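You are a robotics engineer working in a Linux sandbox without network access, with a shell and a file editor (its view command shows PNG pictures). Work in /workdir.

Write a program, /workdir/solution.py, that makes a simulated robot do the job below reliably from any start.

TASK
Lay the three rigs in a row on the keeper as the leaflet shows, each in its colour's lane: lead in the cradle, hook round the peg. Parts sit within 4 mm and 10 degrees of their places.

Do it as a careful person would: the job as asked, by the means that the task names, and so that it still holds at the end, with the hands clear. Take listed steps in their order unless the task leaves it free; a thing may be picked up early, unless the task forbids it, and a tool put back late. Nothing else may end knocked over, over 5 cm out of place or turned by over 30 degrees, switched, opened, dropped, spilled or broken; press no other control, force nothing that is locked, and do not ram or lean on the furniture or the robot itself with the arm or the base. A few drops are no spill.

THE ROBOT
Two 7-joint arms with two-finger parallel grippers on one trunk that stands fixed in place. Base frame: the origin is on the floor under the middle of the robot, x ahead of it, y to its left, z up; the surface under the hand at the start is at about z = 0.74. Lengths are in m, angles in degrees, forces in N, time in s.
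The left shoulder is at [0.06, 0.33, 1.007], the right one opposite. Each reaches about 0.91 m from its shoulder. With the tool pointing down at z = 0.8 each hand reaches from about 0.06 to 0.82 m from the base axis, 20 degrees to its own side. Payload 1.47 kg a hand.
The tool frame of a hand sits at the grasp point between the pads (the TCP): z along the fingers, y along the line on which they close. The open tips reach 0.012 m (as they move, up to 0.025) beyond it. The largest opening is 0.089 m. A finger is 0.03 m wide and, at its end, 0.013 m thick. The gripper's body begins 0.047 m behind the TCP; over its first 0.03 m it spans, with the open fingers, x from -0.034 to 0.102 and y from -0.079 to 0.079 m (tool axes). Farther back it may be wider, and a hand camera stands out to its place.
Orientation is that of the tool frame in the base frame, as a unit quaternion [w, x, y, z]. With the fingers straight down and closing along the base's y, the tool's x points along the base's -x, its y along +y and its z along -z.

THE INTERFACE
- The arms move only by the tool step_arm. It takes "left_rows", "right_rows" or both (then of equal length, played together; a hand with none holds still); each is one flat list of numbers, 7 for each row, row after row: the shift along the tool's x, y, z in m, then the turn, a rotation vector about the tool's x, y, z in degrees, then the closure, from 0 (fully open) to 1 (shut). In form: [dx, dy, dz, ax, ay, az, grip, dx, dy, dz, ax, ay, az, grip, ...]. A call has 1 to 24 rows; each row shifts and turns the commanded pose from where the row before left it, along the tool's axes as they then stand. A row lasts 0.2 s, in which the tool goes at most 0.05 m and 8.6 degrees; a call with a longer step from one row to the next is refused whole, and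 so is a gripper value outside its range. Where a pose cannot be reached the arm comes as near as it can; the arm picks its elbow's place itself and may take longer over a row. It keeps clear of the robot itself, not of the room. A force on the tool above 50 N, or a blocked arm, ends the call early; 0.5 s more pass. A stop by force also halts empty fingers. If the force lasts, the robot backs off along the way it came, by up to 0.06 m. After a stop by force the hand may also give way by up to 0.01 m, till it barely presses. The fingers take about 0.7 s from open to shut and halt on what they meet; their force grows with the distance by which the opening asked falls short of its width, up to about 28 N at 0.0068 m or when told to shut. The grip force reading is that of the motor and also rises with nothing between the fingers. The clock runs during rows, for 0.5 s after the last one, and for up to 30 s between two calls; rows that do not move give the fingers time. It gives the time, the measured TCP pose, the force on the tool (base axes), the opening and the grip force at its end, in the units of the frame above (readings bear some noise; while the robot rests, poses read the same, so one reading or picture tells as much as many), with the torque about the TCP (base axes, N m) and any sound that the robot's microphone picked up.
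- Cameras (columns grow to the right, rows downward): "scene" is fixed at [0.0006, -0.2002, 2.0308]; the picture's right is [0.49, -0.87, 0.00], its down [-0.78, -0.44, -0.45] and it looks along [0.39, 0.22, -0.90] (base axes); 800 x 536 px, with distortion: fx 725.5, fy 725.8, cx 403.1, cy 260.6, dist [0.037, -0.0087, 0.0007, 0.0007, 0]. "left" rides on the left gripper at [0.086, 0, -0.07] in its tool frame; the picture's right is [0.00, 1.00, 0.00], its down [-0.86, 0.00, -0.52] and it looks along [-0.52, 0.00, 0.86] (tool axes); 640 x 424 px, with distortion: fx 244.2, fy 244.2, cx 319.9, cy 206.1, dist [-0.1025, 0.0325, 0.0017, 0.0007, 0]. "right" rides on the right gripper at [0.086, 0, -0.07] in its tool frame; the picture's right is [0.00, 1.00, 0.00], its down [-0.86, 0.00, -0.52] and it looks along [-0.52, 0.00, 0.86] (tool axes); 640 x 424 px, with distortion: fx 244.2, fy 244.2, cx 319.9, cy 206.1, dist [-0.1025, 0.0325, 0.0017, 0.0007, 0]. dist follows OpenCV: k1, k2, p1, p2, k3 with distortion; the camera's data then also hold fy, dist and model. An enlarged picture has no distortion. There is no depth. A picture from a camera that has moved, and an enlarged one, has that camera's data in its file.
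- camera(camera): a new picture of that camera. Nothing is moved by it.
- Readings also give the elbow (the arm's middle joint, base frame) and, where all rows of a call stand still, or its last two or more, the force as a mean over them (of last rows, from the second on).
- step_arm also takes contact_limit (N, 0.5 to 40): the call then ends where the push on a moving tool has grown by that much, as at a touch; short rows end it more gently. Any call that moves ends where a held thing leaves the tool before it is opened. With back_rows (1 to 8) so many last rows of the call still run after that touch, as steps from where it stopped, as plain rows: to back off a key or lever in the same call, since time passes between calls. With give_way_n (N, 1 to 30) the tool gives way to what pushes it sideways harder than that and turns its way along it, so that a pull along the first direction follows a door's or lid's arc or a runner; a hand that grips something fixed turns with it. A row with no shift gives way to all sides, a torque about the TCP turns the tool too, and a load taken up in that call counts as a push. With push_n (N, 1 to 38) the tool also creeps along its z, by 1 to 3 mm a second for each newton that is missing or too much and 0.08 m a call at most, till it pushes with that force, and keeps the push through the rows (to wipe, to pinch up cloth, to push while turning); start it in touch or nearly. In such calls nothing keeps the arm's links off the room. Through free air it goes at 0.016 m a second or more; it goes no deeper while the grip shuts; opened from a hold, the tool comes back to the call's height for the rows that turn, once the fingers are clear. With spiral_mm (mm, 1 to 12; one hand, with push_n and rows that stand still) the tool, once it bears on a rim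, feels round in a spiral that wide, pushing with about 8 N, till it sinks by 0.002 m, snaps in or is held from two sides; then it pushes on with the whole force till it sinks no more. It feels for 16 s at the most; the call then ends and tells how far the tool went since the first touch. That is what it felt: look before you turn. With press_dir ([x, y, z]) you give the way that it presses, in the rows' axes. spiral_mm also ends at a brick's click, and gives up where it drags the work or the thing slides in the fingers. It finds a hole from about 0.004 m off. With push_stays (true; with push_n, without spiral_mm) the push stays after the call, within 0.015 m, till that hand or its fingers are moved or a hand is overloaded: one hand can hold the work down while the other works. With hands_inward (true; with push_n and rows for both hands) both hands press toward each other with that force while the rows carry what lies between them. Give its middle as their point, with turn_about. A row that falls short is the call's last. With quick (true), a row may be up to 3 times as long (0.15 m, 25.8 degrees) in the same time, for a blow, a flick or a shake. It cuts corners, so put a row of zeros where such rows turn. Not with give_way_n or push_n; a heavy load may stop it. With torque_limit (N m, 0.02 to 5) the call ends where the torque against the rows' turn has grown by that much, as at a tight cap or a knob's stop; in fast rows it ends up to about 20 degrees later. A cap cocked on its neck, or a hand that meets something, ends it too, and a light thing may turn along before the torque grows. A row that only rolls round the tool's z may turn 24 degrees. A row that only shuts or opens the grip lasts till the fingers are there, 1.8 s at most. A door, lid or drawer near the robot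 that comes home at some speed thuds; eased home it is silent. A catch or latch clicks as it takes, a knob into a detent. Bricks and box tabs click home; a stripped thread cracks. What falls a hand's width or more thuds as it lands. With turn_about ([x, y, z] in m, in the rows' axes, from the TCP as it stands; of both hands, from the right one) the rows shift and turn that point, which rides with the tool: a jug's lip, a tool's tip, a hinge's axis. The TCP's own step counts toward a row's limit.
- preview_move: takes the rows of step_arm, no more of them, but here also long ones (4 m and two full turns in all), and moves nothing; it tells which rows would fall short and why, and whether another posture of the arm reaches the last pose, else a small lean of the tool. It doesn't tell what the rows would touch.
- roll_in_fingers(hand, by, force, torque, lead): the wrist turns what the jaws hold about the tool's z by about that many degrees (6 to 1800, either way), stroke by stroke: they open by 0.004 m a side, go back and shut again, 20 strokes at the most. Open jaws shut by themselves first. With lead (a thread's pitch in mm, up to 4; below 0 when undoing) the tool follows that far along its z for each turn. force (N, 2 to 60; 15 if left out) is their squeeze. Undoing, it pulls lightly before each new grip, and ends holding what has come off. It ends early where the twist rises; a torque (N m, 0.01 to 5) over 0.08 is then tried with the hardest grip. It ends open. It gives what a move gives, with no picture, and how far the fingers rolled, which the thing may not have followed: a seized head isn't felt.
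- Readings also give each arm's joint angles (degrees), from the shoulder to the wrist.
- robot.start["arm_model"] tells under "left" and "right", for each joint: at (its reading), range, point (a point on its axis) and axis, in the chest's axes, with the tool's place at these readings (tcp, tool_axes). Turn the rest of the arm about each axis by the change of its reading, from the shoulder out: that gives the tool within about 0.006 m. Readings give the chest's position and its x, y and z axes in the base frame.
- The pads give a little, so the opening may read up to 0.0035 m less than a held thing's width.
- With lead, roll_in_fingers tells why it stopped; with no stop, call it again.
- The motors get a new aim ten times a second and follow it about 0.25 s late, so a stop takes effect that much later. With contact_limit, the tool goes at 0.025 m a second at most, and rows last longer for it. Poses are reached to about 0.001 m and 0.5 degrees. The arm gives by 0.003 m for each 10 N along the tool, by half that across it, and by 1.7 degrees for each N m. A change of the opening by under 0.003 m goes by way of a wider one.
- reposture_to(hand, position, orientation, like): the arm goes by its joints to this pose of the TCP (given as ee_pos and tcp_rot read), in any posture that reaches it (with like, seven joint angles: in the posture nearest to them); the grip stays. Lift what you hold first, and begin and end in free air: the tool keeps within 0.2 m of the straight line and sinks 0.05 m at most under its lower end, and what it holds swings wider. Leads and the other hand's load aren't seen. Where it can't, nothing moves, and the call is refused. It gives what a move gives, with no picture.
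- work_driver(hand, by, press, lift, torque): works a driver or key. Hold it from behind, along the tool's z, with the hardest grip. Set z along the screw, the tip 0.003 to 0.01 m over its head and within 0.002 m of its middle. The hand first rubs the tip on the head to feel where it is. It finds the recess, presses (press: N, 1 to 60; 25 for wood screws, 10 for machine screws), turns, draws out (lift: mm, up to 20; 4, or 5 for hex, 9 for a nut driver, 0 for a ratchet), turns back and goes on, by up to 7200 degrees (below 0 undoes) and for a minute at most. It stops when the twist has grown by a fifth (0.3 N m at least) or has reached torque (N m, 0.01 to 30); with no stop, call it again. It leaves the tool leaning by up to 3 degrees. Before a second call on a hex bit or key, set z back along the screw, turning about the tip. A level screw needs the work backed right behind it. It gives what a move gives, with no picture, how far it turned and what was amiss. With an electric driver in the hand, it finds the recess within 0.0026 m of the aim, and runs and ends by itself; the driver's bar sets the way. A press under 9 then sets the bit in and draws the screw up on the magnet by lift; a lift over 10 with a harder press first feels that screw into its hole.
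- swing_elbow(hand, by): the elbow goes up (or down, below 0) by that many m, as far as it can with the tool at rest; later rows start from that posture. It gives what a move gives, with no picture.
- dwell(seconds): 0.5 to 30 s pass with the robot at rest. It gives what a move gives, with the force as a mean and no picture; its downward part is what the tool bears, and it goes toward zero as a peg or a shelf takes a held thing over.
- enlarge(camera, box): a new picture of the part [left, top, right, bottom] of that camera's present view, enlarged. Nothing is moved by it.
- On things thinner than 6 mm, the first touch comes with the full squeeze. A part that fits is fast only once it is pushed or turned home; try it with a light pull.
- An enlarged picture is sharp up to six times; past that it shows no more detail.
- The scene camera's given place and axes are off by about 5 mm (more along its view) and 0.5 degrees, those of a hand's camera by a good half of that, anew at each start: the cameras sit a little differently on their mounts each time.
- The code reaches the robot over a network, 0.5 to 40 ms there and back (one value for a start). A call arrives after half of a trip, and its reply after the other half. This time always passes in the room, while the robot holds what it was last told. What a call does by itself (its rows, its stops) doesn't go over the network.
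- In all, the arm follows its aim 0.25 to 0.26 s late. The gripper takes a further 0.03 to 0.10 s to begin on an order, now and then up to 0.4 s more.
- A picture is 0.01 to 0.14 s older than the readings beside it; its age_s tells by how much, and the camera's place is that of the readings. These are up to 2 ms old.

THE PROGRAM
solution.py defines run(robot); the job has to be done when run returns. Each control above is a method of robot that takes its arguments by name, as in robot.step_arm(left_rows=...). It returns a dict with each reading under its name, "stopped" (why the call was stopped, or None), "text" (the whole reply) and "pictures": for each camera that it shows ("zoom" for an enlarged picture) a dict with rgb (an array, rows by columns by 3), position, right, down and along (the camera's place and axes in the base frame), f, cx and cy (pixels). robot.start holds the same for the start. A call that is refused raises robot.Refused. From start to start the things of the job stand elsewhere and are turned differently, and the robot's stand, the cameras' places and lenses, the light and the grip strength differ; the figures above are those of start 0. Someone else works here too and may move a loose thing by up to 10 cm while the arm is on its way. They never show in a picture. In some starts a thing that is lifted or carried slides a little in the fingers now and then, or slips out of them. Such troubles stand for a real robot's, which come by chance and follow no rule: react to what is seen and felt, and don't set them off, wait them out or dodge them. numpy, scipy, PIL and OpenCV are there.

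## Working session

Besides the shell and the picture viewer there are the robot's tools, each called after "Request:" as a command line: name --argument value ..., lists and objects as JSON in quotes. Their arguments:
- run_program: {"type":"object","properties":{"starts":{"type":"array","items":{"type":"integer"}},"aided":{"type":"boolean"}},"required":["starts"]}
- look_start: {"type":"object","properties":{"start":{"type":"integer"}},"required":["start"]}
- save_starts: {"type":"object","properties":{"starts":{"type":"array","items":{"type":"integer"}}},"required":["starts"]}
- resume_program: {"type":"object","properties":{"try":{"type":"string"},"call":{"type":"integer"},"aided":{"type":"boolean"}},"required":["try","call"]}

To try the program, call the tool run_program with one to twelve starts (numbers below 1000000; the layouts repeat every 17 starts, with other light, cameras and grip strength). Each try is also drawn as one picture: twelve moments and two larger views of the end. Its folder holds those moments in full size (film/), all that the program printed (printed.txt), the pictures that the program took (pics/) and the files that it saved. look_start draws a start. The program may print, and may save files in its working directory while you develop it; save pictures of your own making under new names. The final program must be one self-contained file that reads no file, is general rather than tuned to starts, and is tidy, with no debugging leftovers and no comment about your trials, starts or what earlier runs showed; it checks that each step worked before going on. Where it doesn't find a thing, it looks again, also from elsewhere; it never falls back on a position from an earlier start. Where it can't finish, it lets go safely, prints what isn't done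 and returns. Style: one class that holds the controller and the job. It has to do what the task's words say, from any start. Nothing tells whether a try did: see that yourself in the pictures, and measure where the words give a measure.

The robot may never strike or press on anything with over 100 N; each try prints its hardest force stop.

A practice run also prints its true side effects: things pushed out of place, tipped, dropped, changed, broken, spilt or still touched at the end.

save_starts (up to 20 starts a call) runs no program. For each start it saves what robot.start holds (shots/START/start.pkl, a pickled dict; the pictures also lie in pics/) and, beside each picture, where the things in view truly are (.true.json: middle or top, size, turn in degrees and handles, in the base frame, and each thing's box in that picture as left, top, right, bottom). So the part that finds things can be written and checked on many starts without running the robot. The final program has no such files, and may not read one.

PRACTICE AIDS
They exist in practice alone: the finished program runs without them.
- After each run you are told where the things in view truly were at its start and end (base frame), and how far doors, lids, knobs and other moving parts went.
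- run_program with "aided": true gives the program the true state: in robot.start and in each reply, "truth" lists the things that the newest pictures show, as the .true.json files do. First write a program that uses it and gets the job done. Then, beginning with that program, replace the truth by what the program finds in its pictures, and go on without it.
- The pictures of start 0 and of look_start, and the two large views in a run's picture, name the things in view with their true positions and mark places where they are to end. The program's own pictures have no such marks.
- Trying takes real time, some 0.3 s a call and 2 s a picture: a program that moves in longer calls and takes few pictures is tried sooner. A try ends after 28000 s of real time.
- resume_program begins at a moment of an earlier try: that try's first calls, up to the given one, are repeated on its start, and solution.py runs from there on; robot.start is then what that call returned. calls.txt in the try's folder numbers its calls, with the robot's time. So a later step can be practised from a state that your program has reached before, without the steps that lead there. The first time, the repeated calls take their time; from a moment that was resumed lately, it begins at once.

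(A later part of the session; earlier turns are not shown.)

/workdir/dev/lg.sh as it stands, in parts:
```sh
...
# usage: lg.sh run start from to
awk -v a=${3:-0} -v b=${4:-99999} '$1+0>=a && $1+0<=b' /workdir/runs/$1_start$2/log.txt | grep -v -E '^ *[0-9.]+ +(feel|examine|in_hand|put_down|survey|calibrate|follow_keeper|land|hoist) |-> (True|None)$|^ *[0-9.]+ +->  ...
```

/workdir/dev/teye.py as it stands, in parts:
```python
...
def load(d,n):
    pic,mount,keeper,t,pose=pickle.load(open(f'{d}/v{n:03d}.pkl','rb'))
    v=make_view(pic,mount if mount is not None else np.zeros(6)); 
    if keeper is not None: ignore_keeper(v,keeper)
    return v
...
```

View /tmp/m.png

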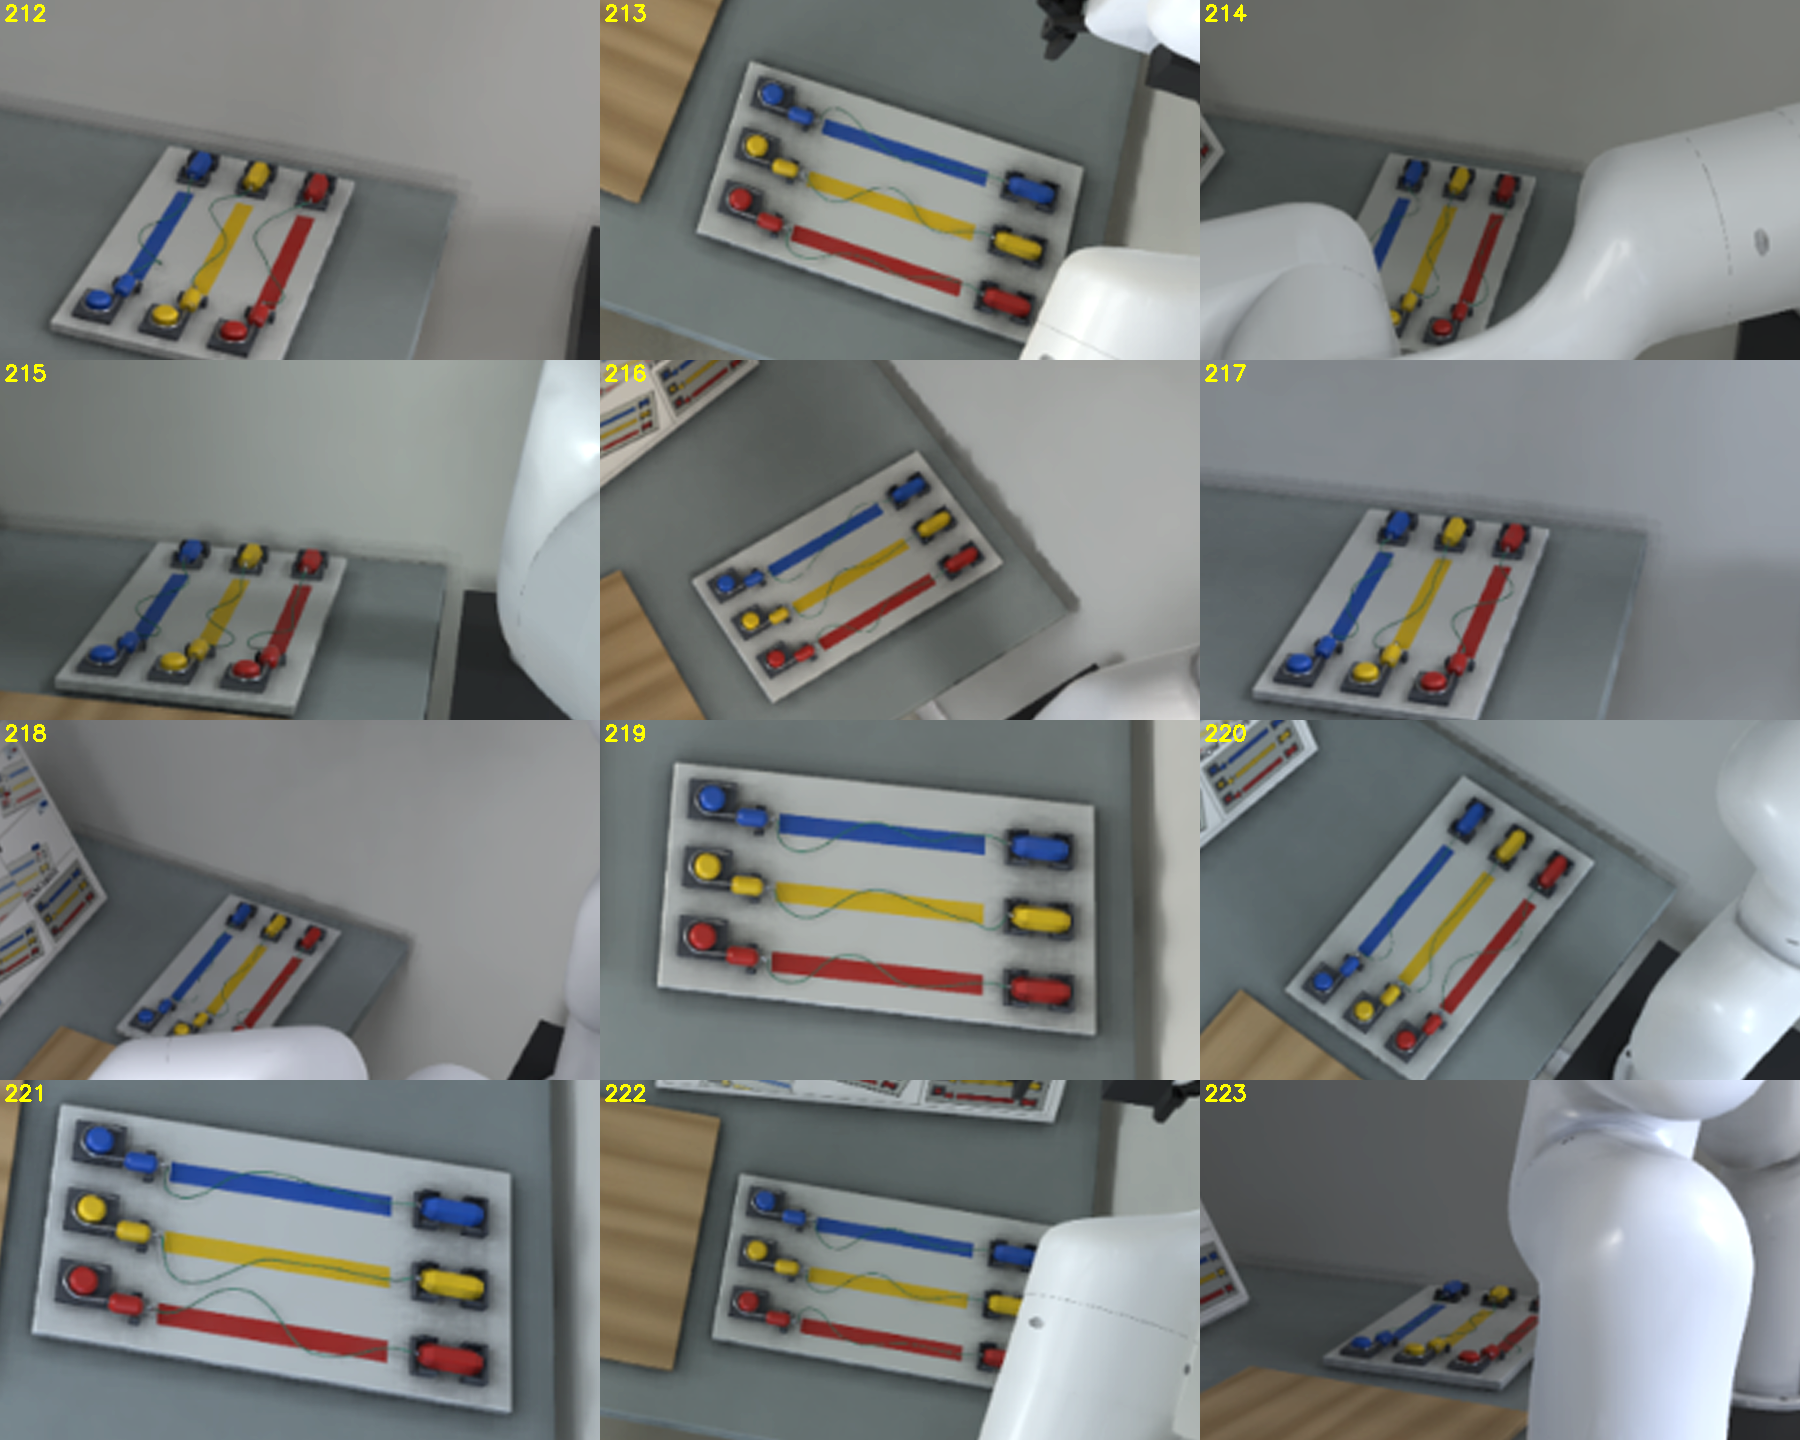

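```bash
cd /workdir && cat > dev/seq.py <<'E'
import sys,json,glob,numpy as np
d=f'/workdir/runs/{sys.argv[1]}'
calls=[l.split() for l in open(d+'/calls.txt')]
js=sorted(glob.glob(d+'/pics/*_zoom.json')); k=0; last=0; line=''
for c in calls:
    t=float(c[1]); n=c[3]
    if n=='enlarge':
        j=json.load(open(js[k])); p=np.array(j['position']); a=np.array(j['along']); 
        print(f"{line} | {c[0]} t{t:.0f} {js[k].split('/')[-1][:3]} cam {p[0]:.2f} {p[1]:.2f} {p[2]:.2f}"); line=''; k+=1
    else: line+=('R' if n[0]=='r' else '')+f'{t-last:.1f} '
    last=t
print(line)
E
python3 dev/seq.py 042_start219 | cut -c1-230; grep -h "overload\|force\b\|blocked" runs/0[34]*/log.txt | cut -c1-200 | head -30
```

```text
R3.4 R1.5 R1.3 1.0  | 5 t7 006 cam 0.45 -0.17 1.19
1.8 0.9  | 8 t10 009 cam 0.46 -0.24 1.09
1.7 1.0  | 11 t13 013 cam 0.46 -0.17 0.96
1.2 R2.5 0.9  | 15 t17 018 cam 0.51 -0.28 1.05
R2.9 1.1 0.9  | 19 t22 022 cam 0.46 -0.39 0.96
1.2 1.7 1.0  | 23 t26 027 cam 0.46 -0.30 1.02
R5.2 0.9  | 26 t32 031 cam 0.39 0.15 1.21
R1.4 0.9  | 29 t34 034 cam 0.51 0.15 1.21
R2.8 1.7  | 32 t39 038 cam 0.65 0.06 1.16
R4.9 R1.2 R1.3 R4.4 0.9  | 38 t52 046 cam 0.37 -0.06 1.05
R1.5 0.9  | 41 t54 049 cam 0.41 -0.04 1.11
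R6.8 1.4 0.9  | 45 t63 054 cam 0.60 0.11 0.90
1.3 0.9  | 48 t65 057 cam 0.60 0.16 0.90
2.1 2.5 0.8 0.9 0.9 2.5 2.5 R6.9 4.7 3.6 2.9 3.3 3.3 2.9 2.2 2.9 1.1 0.9 0.7 1.6 1.5 R4.5 R1.3 R2.0 R1.4 R1.1 1.3 1.0  | 77 t129 096 cam 0.54 -0.02 0.91
1.3 0.9  | 80 t131 099 cam 0.57 0.00 0.91
2.0 2.7 0.9 0.9 2.0 2.6 R3.5 4.8 4.0 R1.1 3.8 0.9  | 93 t160 115 cam 0.64 -0.29 1.14
3.5 3.3 3.4 2.7 2.1 2.7 1.1 0.9 0.7 1.5 1.8 R1.1 1.3 1.0  | 108 t187 133 cam 0.45 -0.18 0.92
1.3 0.9  | 111 t189 136 cam 0.49 -0.19 0.91
1.9 R1.5 R1.4 1.5 0.9  | 117 t197 143 cam 0.54 -0.34 0.90
1.2 0.9  | 120 t199 146 cam 0.57 -0.33 0.90
1.8 2.4 0.7 0.9 0.9 1.7 1.0  | 128 t208 155 cam 0.54 -0.31 0.88
1.0  | 130 t209 157 cam 0.54 -0.31 0.88
2.5 1.2 1.7 2.6 1.1 0.9 0.7 1.5 1.6 R1.8 R1.6 1.4 0.9  | 144 t229 173 cam 0.45 -0.18 0.91
1.3 1.0  | 147 t231 176 cam 0.49 -0.19 0.91
2.0 2.3 1.0 1.1 0.9 2.0 R1.2 2.8 R1.0 5.0 2.4 0.9  | 160 t254 190 cam 0.60 -0.30 1.15
3.4 3.4 3.5 4.9 2.1 2.7 1.1 0.9 0.7 1.6 1.7 R1.2 1.3 0.9  | 175 t283 207 cam 0.45 -0.18 0.92
1.4 0.9  | 178 t285 211 cam 0.49 -0.19 0.91
1.9 R1.9 2.1 0.9  | 183 t292 216 cam 0.59 -0.30 0.90
1.4 0.9  | 186 t294 219 cam 0.64 -0.31 0.90
1.8 2.3 0.7 0.9 0.9 1.7 1.0  | 194 t304 228 cam 0.64 -0.28 0.88
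1.0  | 196 t305 230 cam 0.64 -0.28 0.88
2.4 4.3 R1.4 1.3 1.7 0.9  | 203 t317 237 cam 0.40 -0.31 0.88
1.2 2.8 1.0 0.7 1.5 1.4 0.9  | 211 t326 246 cam 0.43 -0.28 0.91
1.4 0.9  | 214 t328 249 cam 0.37 -0.28 0.91
1.7 R1.9 1.3 0.9  | 219 t334 254 cam 0.47 -0.17 0.91
1.4 0.9  | 222 t336 258 cam 0.51 -0.19 0.91
2.1 2.3 0.9 0.9 1.5 R1.3 2.3 1.6 3.4 3.1 1.2 1.0  | 235 t358 272 cam 0.39 -0.08 0.87
1.7 2.7 0.9 0.7 1.5 1.4 0.9  | 243 t368 280 cam 0.43 -0.12 0.91
1.4 0.9  | 246 t370 283 cam 0.37 -0.12 0.91
2.0 R1.5 R1.3 1.3 1.0  | 252 t377 290 cam 0.43 -0.28 0.91
1.3 0.9  | 255 t380 293 cam 0.37 -0.28 0.92
1.8 R1.2 R2.0 1.3 1.7 2.4 2.2 1.5 2.1 0.9  | 266 t397 305 cam 0.43 -0.12 0.91
1.4 0.9  | 269 t399 308 cam 0.37 -0.12 0.91
1.9 R2.6 1.7  | 273 t405 312 cam 0.39 0.15 1.21
R1.4 0.9  | 276 t407 315 cam 0.51 0.15 1.21
R2.9 0.9  | 279 t411 318 cam 0.34 0.13 1.14
R6.5 1.5 1.0  | 283 t420 323 cam 0.28 0.18 0.90
1.3 0.9  | 286 t422 326 cam 0.31 0.17 0.90
2.1 2.5 0.7 1.0 0.9 2.0 3.0 R4.3 5.0 4.0 R1.1 3.8 0.9  | 300 t454 341 cam 0.64 -0.28 1.15
3.5 3.4 R1.3 3.3 3.4 2.3 2.8 1.1 0.9 0.7 1.5 1.4 0.9  | 314 t480 356 cam 0.57 -0.10 0.90
1.4 0.9  | 317 t482 359 cam 0.61 -0.11 0.90
3.2 R1.7 R1.5 1.6 0.9  | 323 t491 365 cam 0.54 -0.36 0.90
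1.2 0.9  | 326 t494 369 cam 0.56 -0.34 0.90
1.7 2.7 0.9 0.9 1.8 0.9  | 333 t502 376 cam 0.53 -0.32 0.88
1.0  | 335 t503 378 cam 0.53 -0.32 0.88
2.5 1.1 1.3 2.7 1.1 0.9 0.7 1.6 1.6 R2.1 R2.1 1.3 0.9  | 349 t523 393 cam 0.61 -0.08 0.90
1.4 0.9  | 352 t526 396 cam 0.64 -0.10 0.90
2.0 2.7 0.9 1.0 1.9 R1.3 3.0 R1.4 5.0 2.4 0.9  | 364 t548 408 cam 0.61 -0.29 1.14
3.4 3.4 3.4 2.6 2.1 2.5 1.1 1.0 0.7 1.5 1.3 1.0  | 377 t572 422 cam 0.57 -0.10 0.90
1.3 0.9  | 380 t574 425 cam 0.61 -0.11 0.90
1.8 R1.8 R0.9 1.5 1.7  | 386 t582 432 cam 0.58 -0.31 0.90
1.3 0.9  | 389 t584 435 cam 0.62 -0.31 0.90
1.8 2.3 0.8 0.9 0.9 1.7 0.9  | 397 t594 443 cam 0.62 -0.28 0.87
1.1  | 399 t595 445 cam 0.62 -0.28 0.87
2.2 3.4 1.7 1.8 0.9  | 405 t605 451 cam 0.45 -0.31 0.88
1.2 2.7 0.9 0.7 1.5 1.5 0.9  | 413 t614 460 cam 0.48 -0.28 0.92
1.5 0.9  | 416 t616 463 cam 0.43 -0.28 0.91
R1.6 1.4 R2.0 R1.4 2.1 0.9  | 423 t626 470 cam 0.55 -0.13 0.90
1.4 0.9  | 426 t628 473 cam 0.60 -0.14 0.90
R2.9 1.5 2.4 0.7 0.9 0.9 1.5 2.6 R1.8 R1.3 1.4 3.4 3.0 1.4 0.9  | 442 t655 490 cam 0.44 -0.08 0.86
1.4 2.7 0.9 0.7 1.5 1.3 0.9  | 450 t664 498 cam 0.48 -0.12 0.91
1.4 0.9  | 453 t666 501 cam 0.42 -0.12 0.91
1.8 R1.4 R1.8 2.1 0.9  | 459 t674 507 cam 0.48 -0.28 0.91
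1.5 0.9  | 462 t677 510 cam 0.42 -0.28 0.92
1.6 R1.9 R1.2 2.1 1.5 2.5 2.2 1.5 1.5 0.9  | 473 t694 522 cam 0.48 -0.12 0.92
1.3 1.0  | 476 t696 525 cam 0.42 -0.12 0.91
2.0 R1.8 0.9  | 480 t701 529 cam 0.39 0.15 1.21
1.6 0.9  | 483 t703 532 cam 0.51 0.15 1.21
R3.2 0.9  | 486 t707 535 cam 0.34 0.05 1.15
R2.6 1.4 0.9  | 490 t712 539 cam 0.35 0.13 0.90
1.5 0.9  | 493 t715 542 cam 0.38 0.10 0.90
2.0 2.1 0.7 1.1 0.8 0.7 1.0 0.9 1.9 0.7 1.5 1.4 2.5 3.6 1.5 1.3 0.9  | 511 t739 561 cam 0.32 0.14 0.90
1.4 0.9  | 514 t742 564 cam 0.36 0.12 0.90
R2.9 1.5 2.6 0.9 0.9 2.0 2.4 R0.9 5.0 4.0 R1.0 4.1 0.9  | 528 t771 579 cam 0.63 -0.29 1.14
3.4 3.4 3.4 2.6 2.1 2.7 1.2 1.3 0.7 1.5 1.5 0.9  | 541 t795 593 cam 0.57 -0.10 0.90
1.4 0.9  | 544 t798 596 cam 0.62 -0.11 0.90
1.9 R2.1 R1.2 2.3 0.9  | 550 t806 602 cam 0.55 -0.32 0.90
1.4 0.9  | 553 t808 605 cam 0.59 -0.32 0.90
2.0 2.3 0.9 0.9 0.9 1.7 0.9  | 561 t818 613 cam 0.57 -0.29 0.88
1.1  | 563 t819 615 cam 0.57 -0.29 0.88
3.5 R1.5 1.1 1.4 2.6 1.1 1.0 0.7 1.5 1.6 R1.7 R1.7 1.3 0.9  | 578 t841 631 cam 0.57 -0.10 0.90
1.5 0.9  | 581 t843 634 cam 0.61 -0.10 0.90
1.9 2.3 0.9 0.9 2.0 R1.2 3.0 R0.9 5.0 2.5 1.0  | 593 t865 646 cam 0.61 -0.30 1.14
3.4 3.4 3.4 2.4 2.1 2.7 1.1 1.0 0.7 1.5 1.3 1.0  | 606 t889 660 cam 0.57 -0.10 0.90
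1.3 0.9  | 609 t891 663 cam 0.62 -0.11 0.90
1.9 R1.7 R0.9 2.3 0.9  | 615 t899 669 cam 0.57 -0.31 0.90
1.4 0.9  | 618 t901 672 cam 0.62 -0.31 0.90
1.8 2.3 0.7 0.9 0.9 1.8 0.9  | 626 t910 680 cam 0.62 -0.27 0.88
1.0  | 628 t911 682 cam 0.62 -0.27 0.88
2.3 2.6 1.7 1.6 0.9  | 634 t920 688 cam 0.51 -0.31 0.87
1.2 3.0 0.9 0.7 1.5 1.3 0.9  | 642 t930 697 cam 0.54 -0.28 0.91
1.4 0.9  | 645 t932 700 cam 0.48 -0.28 0.91
1.7 R1.1 R1.7 2.1 0.9  | 651 t940 706 cam 0.54 -0.13 0.90
1.4 0.9  | 654 t942 709 cam 0.59 -0.12 0.90
R3.5 1.9 2.5 3.3 1.6 1.5 R2.5 1.3 0.9  | 664 t961 719 cam 0.57 -0.11 0.90
1.4 0.9  | 667 t963 722 cam 0.61 -0.11 0.90
R2.7 1.7 2.5 2.9 1.6 1.5 R2.7 1.3 0.9  | 677 t981 733 cam 0.59 -0.10 0.90
1.4 0.9  | 680 t983 736 cam 0.64 -0.12 0.90
2.8 2.3 0.7 0.9 1.0 1.5 2.3 R1.6 1.1 3.3 3.0 1.3 1.0  | 694 t1006 750 cam 0.50 -0.08 0.87
1.3 2.7 1.0 0.7 1.5 1.3 0.9  | 702 t1016 758 cam 0.54 -0.12 0.92
1.4 0.9  | 705 t1018 761 cam 0.48 -0.12 0.91
3.0 R1.0 R1.0 1.4 0.9  | 711 t1025 767 cam 0.54 -0.28 0.91
1.4 1.0  | 714 t1028 770 cam 0.48 -0.28 0.91
1.7 R1.2 R1.2 1.3 1.5 2.6 2.1 1.5 1.4 0.9  | 725 t1043 782 cam 0.54 -0.12 0.91
1.4 0.9  | 728 t1045 785 cam 0.48 -0.12 0.91
1.8 R1.5 R1.0 1.3 0.9  | 734 t1052 791 cam 0.43 -0.28 0.92
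R1.3 1.4 R1.0 1.3 0.9  | 740 t1058 797 cam 0.37 -0.28 0.91
1.6 R1.8 R1.5 2.1 0.9  | 746 t1066 803 cam 0.43 -0.12 0.91
1.4 0.9  | 749 t1068 806 cam 0.37 -0.12 0.92
R1.9 1.4 R2.0 R1.4 2.1 0.9  | 756 t1078 813 cam 0.48 -0.28 0.92
1.4 1.0  | 759 t1080 816 cam 0.42 -0.28 0.92
1.6 R1.9 R1.5 2.0 1.0  | 765 t1088 823 cam 0.48 -0.12 0.91
1.3 0.9  | 768 t1090 826 cam 0.42 -0.12 0.91
2.3 R1.9 R0.9 2.1 0.9  | 774 t1098 832 cam 0.54 -0.28 0.92
1.5 0.9  | 777 t1101 835 cam 0.48 -0.28 0.91
2.0 R1.8 R1.2 2.2 0.9  | 783 t1109 841 cam 0.54 -0.12 0.91
1.4 0.9  | 786 t1111 844 cam 0.48 -0.12 0.91
2.0 R1.4 R2.0 R1.3 
  54.2    follow right the force on the tool  [0.5234 0.1630 0.7514 -40.0 -0.2 7.0] off [0.2 0.  0.8] F [0.2, -0.7, -0.1] w 0.0223 J3 -2.2 cr 0.000
  94.2    follow right the force on the tool  [0.5277 -0.2989 0.7548 80.0 -0.2 6.1] off [-0.6  0.1 12.5] F [-1.0, 0.1, -1.3] w 0.0136 J3 -1.5 cr 0.000
 140.5    follow right the force on the tool  [0.4489 -0.4496 0.7641 90.2 0.0 0.0] off [-0.2 -1.1  1.6] F [-0.2, 0.5, -0.7] w 0.0187 J3 -16.3 cr 0.014
 236.8    follow right the force on the tool  [0.5306 -0.2997 0.7597 80.1 0.4 -30.1] off [ 0.7 -0.3  7. ] F [0.0, -0.2, 0.4] w 0.014 J3 -17.3 cr 0.000
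 255.4     follow right the force on the tool  [0.5206 -0.2988 0.7647 -9.8 -0.1 -0.2] off [1.1 0.6 3.3] F [0.6, 0.0, 0.8] w 0.0002 J3 -28.0 cr 0.000
 337.6    follow right the force on the tool  [0.3990 0.1454 0.7427 72.6 -0.0 7.0] off [ 0.3 -0.2  0.6] F [-0.4, 1.5, 0.6] w 0.0231 J3 3.9 cr 0.000
 376.2    follow right the force on the tool  [0.6582 -0.2174 0.7448 85.0 -0.2 8.7] off [ 0.4 -0.4 13.4] F [0.6, -0.5, -0.2] w 0.0135 J3 -5.4 cr 0.000
 447.2    follow right the force on the tool  [0.6264 -0.4456 0.7524 61.5 1.0 -1.5] off [ 1.2 -0.1  7.9] F [0.2, 0.0, -0.2] w 0.0265 J3 -10.9 cr 0.016
 455.9      follow right the force on the tool  [0.6188 -0.4464 0.7554 61.6 -0.1 0.1] off [0.8 1.3 3.9] F [-0.4, -1.4, 0.3] w 0.0 J3 -9.8 cr 0.021
 495.1     follow right the force on the tool  [0.6525 -0.4139 0.7451 40.2 -1.3 -0.2] off [-0.2  0.2 12.6] F [0.8, -0.7, 0.6] w 0.0182 J3 -14.4 cr 0.000
 546.1    follow right the force on the tool  [0.6583 -0.2168 0.7434 85.0 1.1 7.8] off [ 0.4  0.2 12.2] F [-0.4, -0.5, -0.3] w 0.0142 J3 -7.6 cr 0.000
 589.5    follow right the force on the tool  [0.5033 -0.4498 0.7639 89.0 -0.2 0.0] off [ 0.1 -0.4  1.4] F [0.8, 1.2, 1.1] w 0.0181 J3 -17.8 cr 0.009
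 634.4    follow right the force on the tool  [0.5027 -0.2252 0.7625 90.3 6.3 -5.9] off [-0.   1.1  1.9] F [0.3, 0.4, 0.2] w 0.0136 J3 0.8 cr 0.000
 695.2    follow left the force on the tool  [0.5620 0.2477 0.7425 102.7 0.4 7.1] off [-0.3 -1.5  1.7] F [0.3, 0.4, 1.8] w 0.0224 J3 0.1 cr 0.000
 732.2    follow left the force on the tool  [0.5021 -0.0576 0.7519 -89.9 -0.3 7.6] off [-0.4  0.3 11.9] F [-0.2, 0.5, 0.4] w 0.0141 J3 5.3 cr 0.000
 765.6    follow right the force on the tool  [0.4669 -0.0895 0.7516 145.9 0.2 7.1] off [0.9 2.  2.5] F [-0.9, -1.3, 0.6] w 0.0232 J3 2.9 cr 0.000
 784.3    follow right the force on the tool  [0.4396 -0.0653 0.7529 74.8 -0.4 6.8] off [ 1.7 -1.1  2.3] F [-0.4, 0.4, 1.4] w 0.0287 J3 7.8 cr 0.000
 817.5    follow right the force on the tool  [0.4715 0.1899 0.7570 104.1 -0.2 6.8] off [1.4 1.2 6. ] F [0.0, -0.8, -0.5] w 0.0224 J3 3.8 cr 0.000
 847.0    follow right the force on the tool  [0.4704 0.1881 0.7574 104.8 -0.3 6.9] off [ 0.9 -0.3  6.5] F [-0.4, -0.3, 0.9] w 0.0224 J3 5.4 cr 0.000
 881.3    follow right the force on the tool  [0.5074 0.0943 0.7518 -98.6 -0.5 -7.2] off [1.2 0.7 1.5] F [0.4, 0.8, -0.4] w 0.0267 J3 0.4 cr 0.000
 993.6    follow right the force on the tool  [0.7123 -0.2153 0.7442 134.6 -0.1 7.1] off [ 1.3 -0.2  2. ] F [0.1, 0.3, 1.0] w 0.0281 J3 1.9 cr 0.000
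1029.4    follow right the force on the tool  [0.6574 -0.2182 0.7450 85.3 0.5 5.4] off [-0.7 -0.2 13.5] F [0.1, 0.3, 0.1] w 0.0135 J3 0.3 cr 0.000
1070.9    follow right the force on the tool  [0.5575 -0.4499 0.7640 91.0 0.2 0.2] off [-1.  -0.   1.5] F [-0.2, 0.2, -0.3] w 0.0182 J3 -12.1 cr 0.016
1117.8    follow right the force on the tool  [0.5588 -0.2245 0.7655 89.2 7.4 -7.5] off [0.8 0.7 5. ] F [-1.4, -0.3, -0.3] w 0.0136 J3 -1.4 cr 0.000
  54.0    follow right the force on the tool  [0.4199 -0.0043 0.7514 134.8 0.8 6.5] off [ 1.6  1.9 10. ] F [0.2, -0.3, 0.3] w 0.0223 J3 2.2 cr 0.000
  62.9      follow right the force on the tool  [0.4208 0.0018 0.7527 135.2 0.2 0.2] off [-0.2  0.5  3.4] F [1.5, -0.6, 0.8] w 0.0002 J3 3.5 cr 0.000
  78.2    follow right the force on the tool  [0.4108 -0.0124 0.7511 132.5 1.9 7.2] off [-0.2  1.8 11.1] F [-0.2, -0.7, 0.6] w 0.0223 J3 4.3 cr 0.000
  85.8      follow right the force on the tool  [0.4168 -0.0085 0.7689 132.4 0.0 -0.3] off [ 0.1 -0.1 20.9] F [-0.4, 0.5, 1.0] w 0.0 J3 5.6 cr 0.000
 104.4    follow right the force on the tool  [0.4116 -0.0126 0.7512 134.7 0.7 6.9] off [1.1 1.6 9.7] F [-1.1, -0.5, 1.0] w 0.0224 J3 6.7 cr 0.000
 113.3      follow right the force on the tool  [0.4183 -0.0118 0.7529 134.7 0.1 -0.0] off [ 0.4 -0.7  3.4] F [-0.4, -0.1, 1.1] w 0.0001 J3 7.5 cr 0.000
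```

```bash
cd /workdir && sed -n 492,512p runs/042_start219/calls.txt; cat > solution.py <<'E'
def run(robot):
    print(robot.start["stopped"]); print(robot.start["text"][:1500])
    robot.camera(camera="right"); robot.camera(camera="scene")
E
grep -n "on the tool" runs/038_start299/log.txt runs/038_start302/log.txt | grep -v "F \[-\?[0-2]\.[0-9], -\?[0-2]\.[0-9], -\?[0-2]\.[0-9]\]" | head
```

```text
492 714.6 s step_arm
493 714.6 s enlarge
494 716.6 s step_arm
495 718.7 s step_arm
496 719.4 s step_arm
497 720.5 s step_arm
498 721.3 s step_arm
499 722.0 s step_arm
500 723.0 s step_arm
501 723.9 s step_arm
502 725.8 s step_arm
503 726.5 s step_arm
504 728.0 s step_arm
505 729.4 s step_arm
506 731.9 s step_arm
507 735.5 s step_arm
508 737.0 s step_arm
509 738.3 s step_arm
510 739.2 s step_arm
511 739.2 s enlarge
512 740.6 s step_arm
```

Request:
resume_program --try "042_start219" --call 507 --aided true

```text
start 219: the program ran to its end; ended at 725 s after 2 calls; force stops 0; side effects: blue rig hook is still touched; picture: runs/043_start219/film.png
truly, at the start (base frame, m): red beaded hook middle [0.676, 0.145, 0.745], turned -180.0 degrees; red lead weight middle [0.65, 0.019, 0.757], turned -20.0 degrees; yellow beaded hook middle [0.31, 0.218, 0.745], turned 73.0 degrees; yellow lead weight middle [0.345, 0.064, 0.749], turned -163.0 degrees; blue beaded hook middle [0.426, 0.276, 0.75], turned -58.0 degrees; blue lead weight middle [0.342, 0.144, 0.748], turned 92.0 degrees; blue rig braid middle [0.416, 0.162, 0.75]; yellow rig braid middle [0.347, 0.149, 0.741]; rig keeper middle [0.46, -0.28, 0.753], turned -90.0 degrees; rig parts board middle [0.505, 0.115, 0.747], turned -85.0 degrees; red rig braid middle [0.601, 0.088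, 0.75]; rig leaflet middle [0.798, -0.19, 0.873], turned -91.0 degrees
truly, at the end (base frame, m): red beaded hook middle [0.394, -0.138, 0.761], turned -84.0 degrees; red lead weight middle [0.398, -0.396, 0.76], turned -90.0 degrees; yellow beaded hook middle [0.62, -0.153, 0.745], turned -118.0 degrees; yellow lead weight middle [0.607, -0.365, 0.748], turned -21.0 degrees; blue beaded hook middle [0.34, 0.085, 0.746], turned 153.0 degrees; blue lead weight middle [0.353, 0.124, 0.748], turned 103.0 degrees; blue rig braid middle [0.376, 0.109, 0.751]; rig parts board middle [0.506, 0.116, 0.747], turned -85.0 degrees; red rig braid middle [0.398, -0.272, 0.754]; rig keeper middle [0.46, -0.28, 0.753], turned -90.0 degrees; yellow rig braid middle [0.582, -0.276, 0.742]
None
clock: 724.9
left_ee_pos: [0.4497, 0.5203, 1.0799]
left_tcp_rot: [0.0, 1.0, 0.002, 0.0]
left_contact_force: [-0.1, -0.1, 0.6]
left_ft_torque: [0.05, -0.02, 0.03]
left_width: 0.0885
left_finger_force: 0.1
left_joint angles: [-22.7, -8.8, -3.0, 107.9, -0.5, 80.8, -25.3]
left_elbow: [0.066, 0.337, 1.3055]
right_ee_pos: [0.3231, 0.0665, 0.7653]
right_tcp_rot: [-0.001, 0.888, 0.459, 0.0]
right_contact_force: [0.9, 0.1, 2.5]
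right_ft_torque: [-0.05, -0.06, 0.01]
right_width: 0.0
right_finger_force: 22.3
right_joint angles: [42.0, 21.5, 14.1, 127.2, -9.5, 32.1, 8.5]
right_elbow: [0.1652, -0.2167, 1.261]
right joints allow a turn about the tool's z of: [210.0, -220.0]
chest position: [-0.0001, 0.0, 1.0071]
chest axes: [[1.0, 0.0, 0.0], [0.0, 1.0, 0.0], [0.0, 0.0, 1.0]]
```

```bash
cd /workdir && cp dev/final_b.py solution.py; cat dev/lg.sh; cat runs/0[34]*/log.txt | grep -E " (follow|reposture) " | sed -E 's/^ *[0-9.]+ +//' | cut -c1-36 | sed -E 's/\[.*//' | sort | uniq -c | sort -rn | head -20
```

```text
#!/bin/sh
# usage: lg.sh run start from to
awk -v a=${3:-0} -v b=${4:-99999} '$1+0>=a && $1+0<=b' /workdir/runs/$1_start$2/log.txt | grep -v -E '^ *[0-9.]+ +(feel|examine|in_hand|put_down|survey|calibrate|follow_keeper|land|hoist) |-> (True|None)$|^ *[0-9.]+ +-> \[[^]]*\]$' | sed -E 's/ +/ /g; s/0\.([0-9]{3,4})/.\1/g; s/the force on the tool/touch/; s/follow right/fol/; s/^ *([0-9]+)\.[0-9] /\1 /; s/pick right (hook|lead) .*/pick \1/' | cut -c1-${W:-150}
   2728 follow right the force on the tool  
    760 follow right None 
    118 follow left the force on the tool  
     64 reposture right None 
     51 follow right the held thing (DROP) 
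     46 follow left None 
     39 follow right the held thing left th 
      9 reposture left None 
      8 reposture right the held thing left 
      3 follow left the held thing (DROP) 
      2 follow right the arm was blocked (f 
```

```bash
cd /workdir && grep -n "blocked" runs/0[34]*/log.txt | cut -c1-220; for s in 299 302; do echo == $s; grep -A4 -E " rub " runs/038_start$s/log.txt | grep -E "rub|follow" | sed -E 's/ +/ /g' | cut -c1-170; done; grep -rh "hardest" runs/*/printed.txt | head
```

```text
runs/034_start108/log.txt:221: 550.0    follow right the arm was blocked (f [0.3562 -0.2666 0.9689 89.9 -25.9 -0.2] off [  1.3 -19.7   2.6] F [0.2, 0.0, -0.1] w 0.0889 J3 -13.0 cr 0.077
runs/039_start8/log.txt:250: 769.4  follow right the arm was blocked (f [0.5942 -0.1604 0.7538 -176.8 0.4 -0.3] off [-1.4  9.2  0.9] F [-0.3, 0.6, -0.7] w 0.0 J3 47.4 cr 0.087
runs/039_start8/log.txt:252: 771.0  ROLL 2 20 -125 | stopped in row 14 (right hand): the arm was blocked (forearm on something outside); the commanded pose is now the measured one | None
== 299
 59.0 rub right hook [0.4194 -0.0055 0.7463 135.1 1.1 12.9] [-0.0073 -0.0291 0. ] 135.12838372490833
 62.7 follow right the force on the tool [0.4201 0.0023 0.7526 135.0 -0.0 -0.1] off [-1.1 0.6 3.3] F [0.2, -0.2, -0.9] w 0.0 J3 11.4 cr 0.000
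 89.4 rub right hook [0.4125 -0.0136 0.7452 129.9 0.9 -107.2] [-0.0285 -0.0095 0. ] 129.85558679384042
 93.2 follow right the force on the tool [0.4187 -0.0110 0.7529 129.7 -0.1 0.2] off [-0.8 0.2 4.7] F [1.2, -1.0, 0.7] w 0.0 J3 12.9 cr 0.000
 98.0 follow right None [0.3887 -0.0230 0.7975 130.0 0.0 0.0] off [-3.4 -1.4 -0.7] F [0.3, 0.0, -0.5] w 0.0 J3 15.5 cr 0.000
 215.8 rub right hook [0.5356 -0.2377 0.7581 102.0 -1.4 169.6] [ 0.0323 0.0068 -0. ] 11.953524330084988
 222.7 follow right the force on the tool [0.5275 -0.2399 0.7650 11.8 -0.2 -0.0] off [-0.1 -0.5 3.9] F [-0.1, -0.2, 0.0] w 0.0001 J3 -3.3 cr 0.022
 273.1 rub right hook [0.4483 -0.1766 0.7597 88.3 0.8 -4.8] [ 0.0013 0.0006 -0. ] 89.91304642189401
 277.1 follow right the force on the tool [0.4476 -0.1757 0.7650 89.6 -0.1 0.1] off [-0.4 1.1 2.3] F [-0.4, 0.3, 0.2] w 0.0001 J3 21.1 cr 0.029
 626.6 rub left hook [0.6566 0.2718 0.7471 300.6 -8.4 2.2] [0.0147 0.0262 0. ] 300.6253722184742
 630.1 follow left the force on the tool [0.6520 0.2649 0.7555 -59.5 -0.2 0.1] off [-0.9 -0.5 5.4] F [-0.3, 0.4, 0.8] w 0.0 J3 1.9 cr 0.000
 635.0 follow left None [0.6657 0.2916 0.7966 -59.5 -0.2 0.1] off [-2.2 0.8 -2.3] F [0.4, 0.7, 0.0] w 0.0 J3 2.0 cr 0.000
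 718.5 rub right hook [0.4632 0.1318 0.7560 128.8 -0.2 -134.7] [ 0.0233 0.0188 -0. ] 128.79573871021663
 722.5 follow right the force on the tool [0.4565 0.1284 0.7619 129.1 0.2 0.2] off [-0.8 1.2 2.9] F [0.5, -0.4, -0.8] w 0.0 J3 5.3 cr 0.000
1046.1 rub right hook [0.6440 -0.1700 0.7474 95.9 1.8 165.8] [ 0.0328 0.0034 -0. ] 5.904066840291961
1054.5 follow right the force on the tool [0.6370 -0.1704 0.7532 6.0 -0.3 -0.0] off [1.3 0.4 2.8] F [0.0, 0.4, 0.9] w 0.0004 J3 -9.9 cr 0.000
1068.2 rub right hook [0.6442 -0.1680 0.7468 89.3 1.5 165.2] [ 0.033 -0.0004 -0. ] -0.7131845199785687
1076.6 follow right the force on the tool [0.6379 -0.1690 0.7532 -0.8 -0.3 -0.1] off [ 2. -1. 3.4] F [-0.4, -0.8, 0.3] w 0.0003 J3 -10.7 cr 0.000
1079.2 follow right the force on the tool [0.6573 -0.1700 0.7529 -0.7 -0.2 -0.1] off [-13.6 -0.6 -0.3] F [0.9, 0.4, -0.2] w 0.0003 J3 -10.5 cr 0.000
1089.5 rub right hook [0.6514 -0.1718 0.7465 71.5 -0.8 -105.9] [ 0.0301 -0.0101 -0. ] -18.49528469356993
1098.0 follow right the force on the tool [0.6436 -0.1694 0.7528 -18.4 0.0 0.2] off [-0.3 -0.1 3.3] F [-0.2, -0.6, -0.9] w 0.0 J3 -9.4 cr 0.000
1150.3 rub right hook [0.5584 -0.1762 0.7601 88.4 1.9 -5.8] [ 0.0013 -0.0001 -0. ] 89.91306360197729
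1154.4 follow right the force on the tool [0.5592 -0.1759 0.7654 90.0 -0.3 0.0] off [1.2 0.3 2.3] F [0.5, 0.3, 1.3] w 0.0003 J3 -0.2 cr 0.001
== 302
 270.1 rub right hook [0.4472 -0.1766 0.7592 89.6 0.7 -3.0] [ 0.0009 -0.0003 -0. ] 90.04222313488769
 274.1 follow right the force on the tool [0.4474 -0.1767 0.7651 90.0 0.1 0.1] off [ 0.4 -0.3 2.9] F [0.2, 0.7, 0.0] w 0.0 J3 5.3 cr 0.011
 722.6 rub right hook [0.6214 -0.1801 0.7477 274.9 2.0 2.9] [0.028 0.0107 0. ] 274.86760410472476
 726.8 follow right the force on the tool [0.6147 -0.1825 0.7530 -84.8 -0.2 -0.0] off [0.3 0.3 2.3] F [-0.6, -0.3, 2.0] w 0.0 J3 -3.3 cr 0.000
 842.0 rub right hook [0.6475 -0.1730 0.7465 91.8 2.7 165.7] [ 0.033 0.001 -0. ] 1.75456529141384
 849.3 follow right the force on the tool [0.6390 -0.1734 0.7528 1.7 -0.2 -0.0] off [-0.3 -0.2 3.3] F [-0.1, 0.2, -0.1] w 0.0 J3 -0.1 cr 0.000
 863.8 rub right hook [0.6591 -0.1754 0.7463 74.0 0.4 284.3] [ 0.0234 -0.0067 -0. ] -16.021248260218044
 871.3 follow right the force on the tool [0.6534 -0.1738 0.7528 -16.1 0.1 0.2] off [ 0.1 -0.1 3.5] F [0.1, -0.5, 0.3] w 0.0001 J3 2.0 cr 0.000
 902.7 rub right hook [0.6412 -0.1789 0.7465 123.2 -0.3 166.1] [ 0.0276 0.0181 -0. ] 33.19671832190876
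 908.2 follow right the force on the tool [0.6349 -0.1828 0.7530 33.2 0.2 0.1] off [0.6 0.6 3.5] F [0.3, -0.1, 0.5] w 0.0001 J3 -4.0 cr 0.000
 912.3 follow right the force on the tool [0.6615 -0.1660 0.7533 33.1 0.0 -0.1] off [ -0.7 0.6 -44.5] F [0.0, 0.7, 0.4] w 0.0001 J3 -3.7 cr 0.000
 921.4 rub right hook [0.6331 -0.1691 0.7473 81.6 -0.3 161.9] [ 0.0326 -0.0048 -0. ] -8.375690733691513
 930.7 follow right the force on the tool [0.6252 -0.1675 0.7531 -8.5 0.1 -0.0] off [0.2 0.4 2.8] F [-0.6, 0.1, 0.3] w 0.0 J3 -10.4 cr 0.000
 935.5 follow right None [0.6571 -0.1731 0.7954 -8.0 -0.1 0.0] off [-0.7 -0.5 -2.9] F [0.3, -0.2, -0.1] w 0.0 J3 -10.5 cr 0.000
 944.2 rub right hook [0.6510 -0.1718 0.7464 81.8 0.2 -44.9] [ 0.0167 -0.0024 -0. ] -8.191958198101261
 952.0 follow right the force on the tool [0.6453 -0.1718 0.7528 -8.1 0.1 0.4] off [-1.6 -0.6 3.4] F [0.1, -0.6, -0.9] w 0.0 J3 0.9 cr 0.000
```

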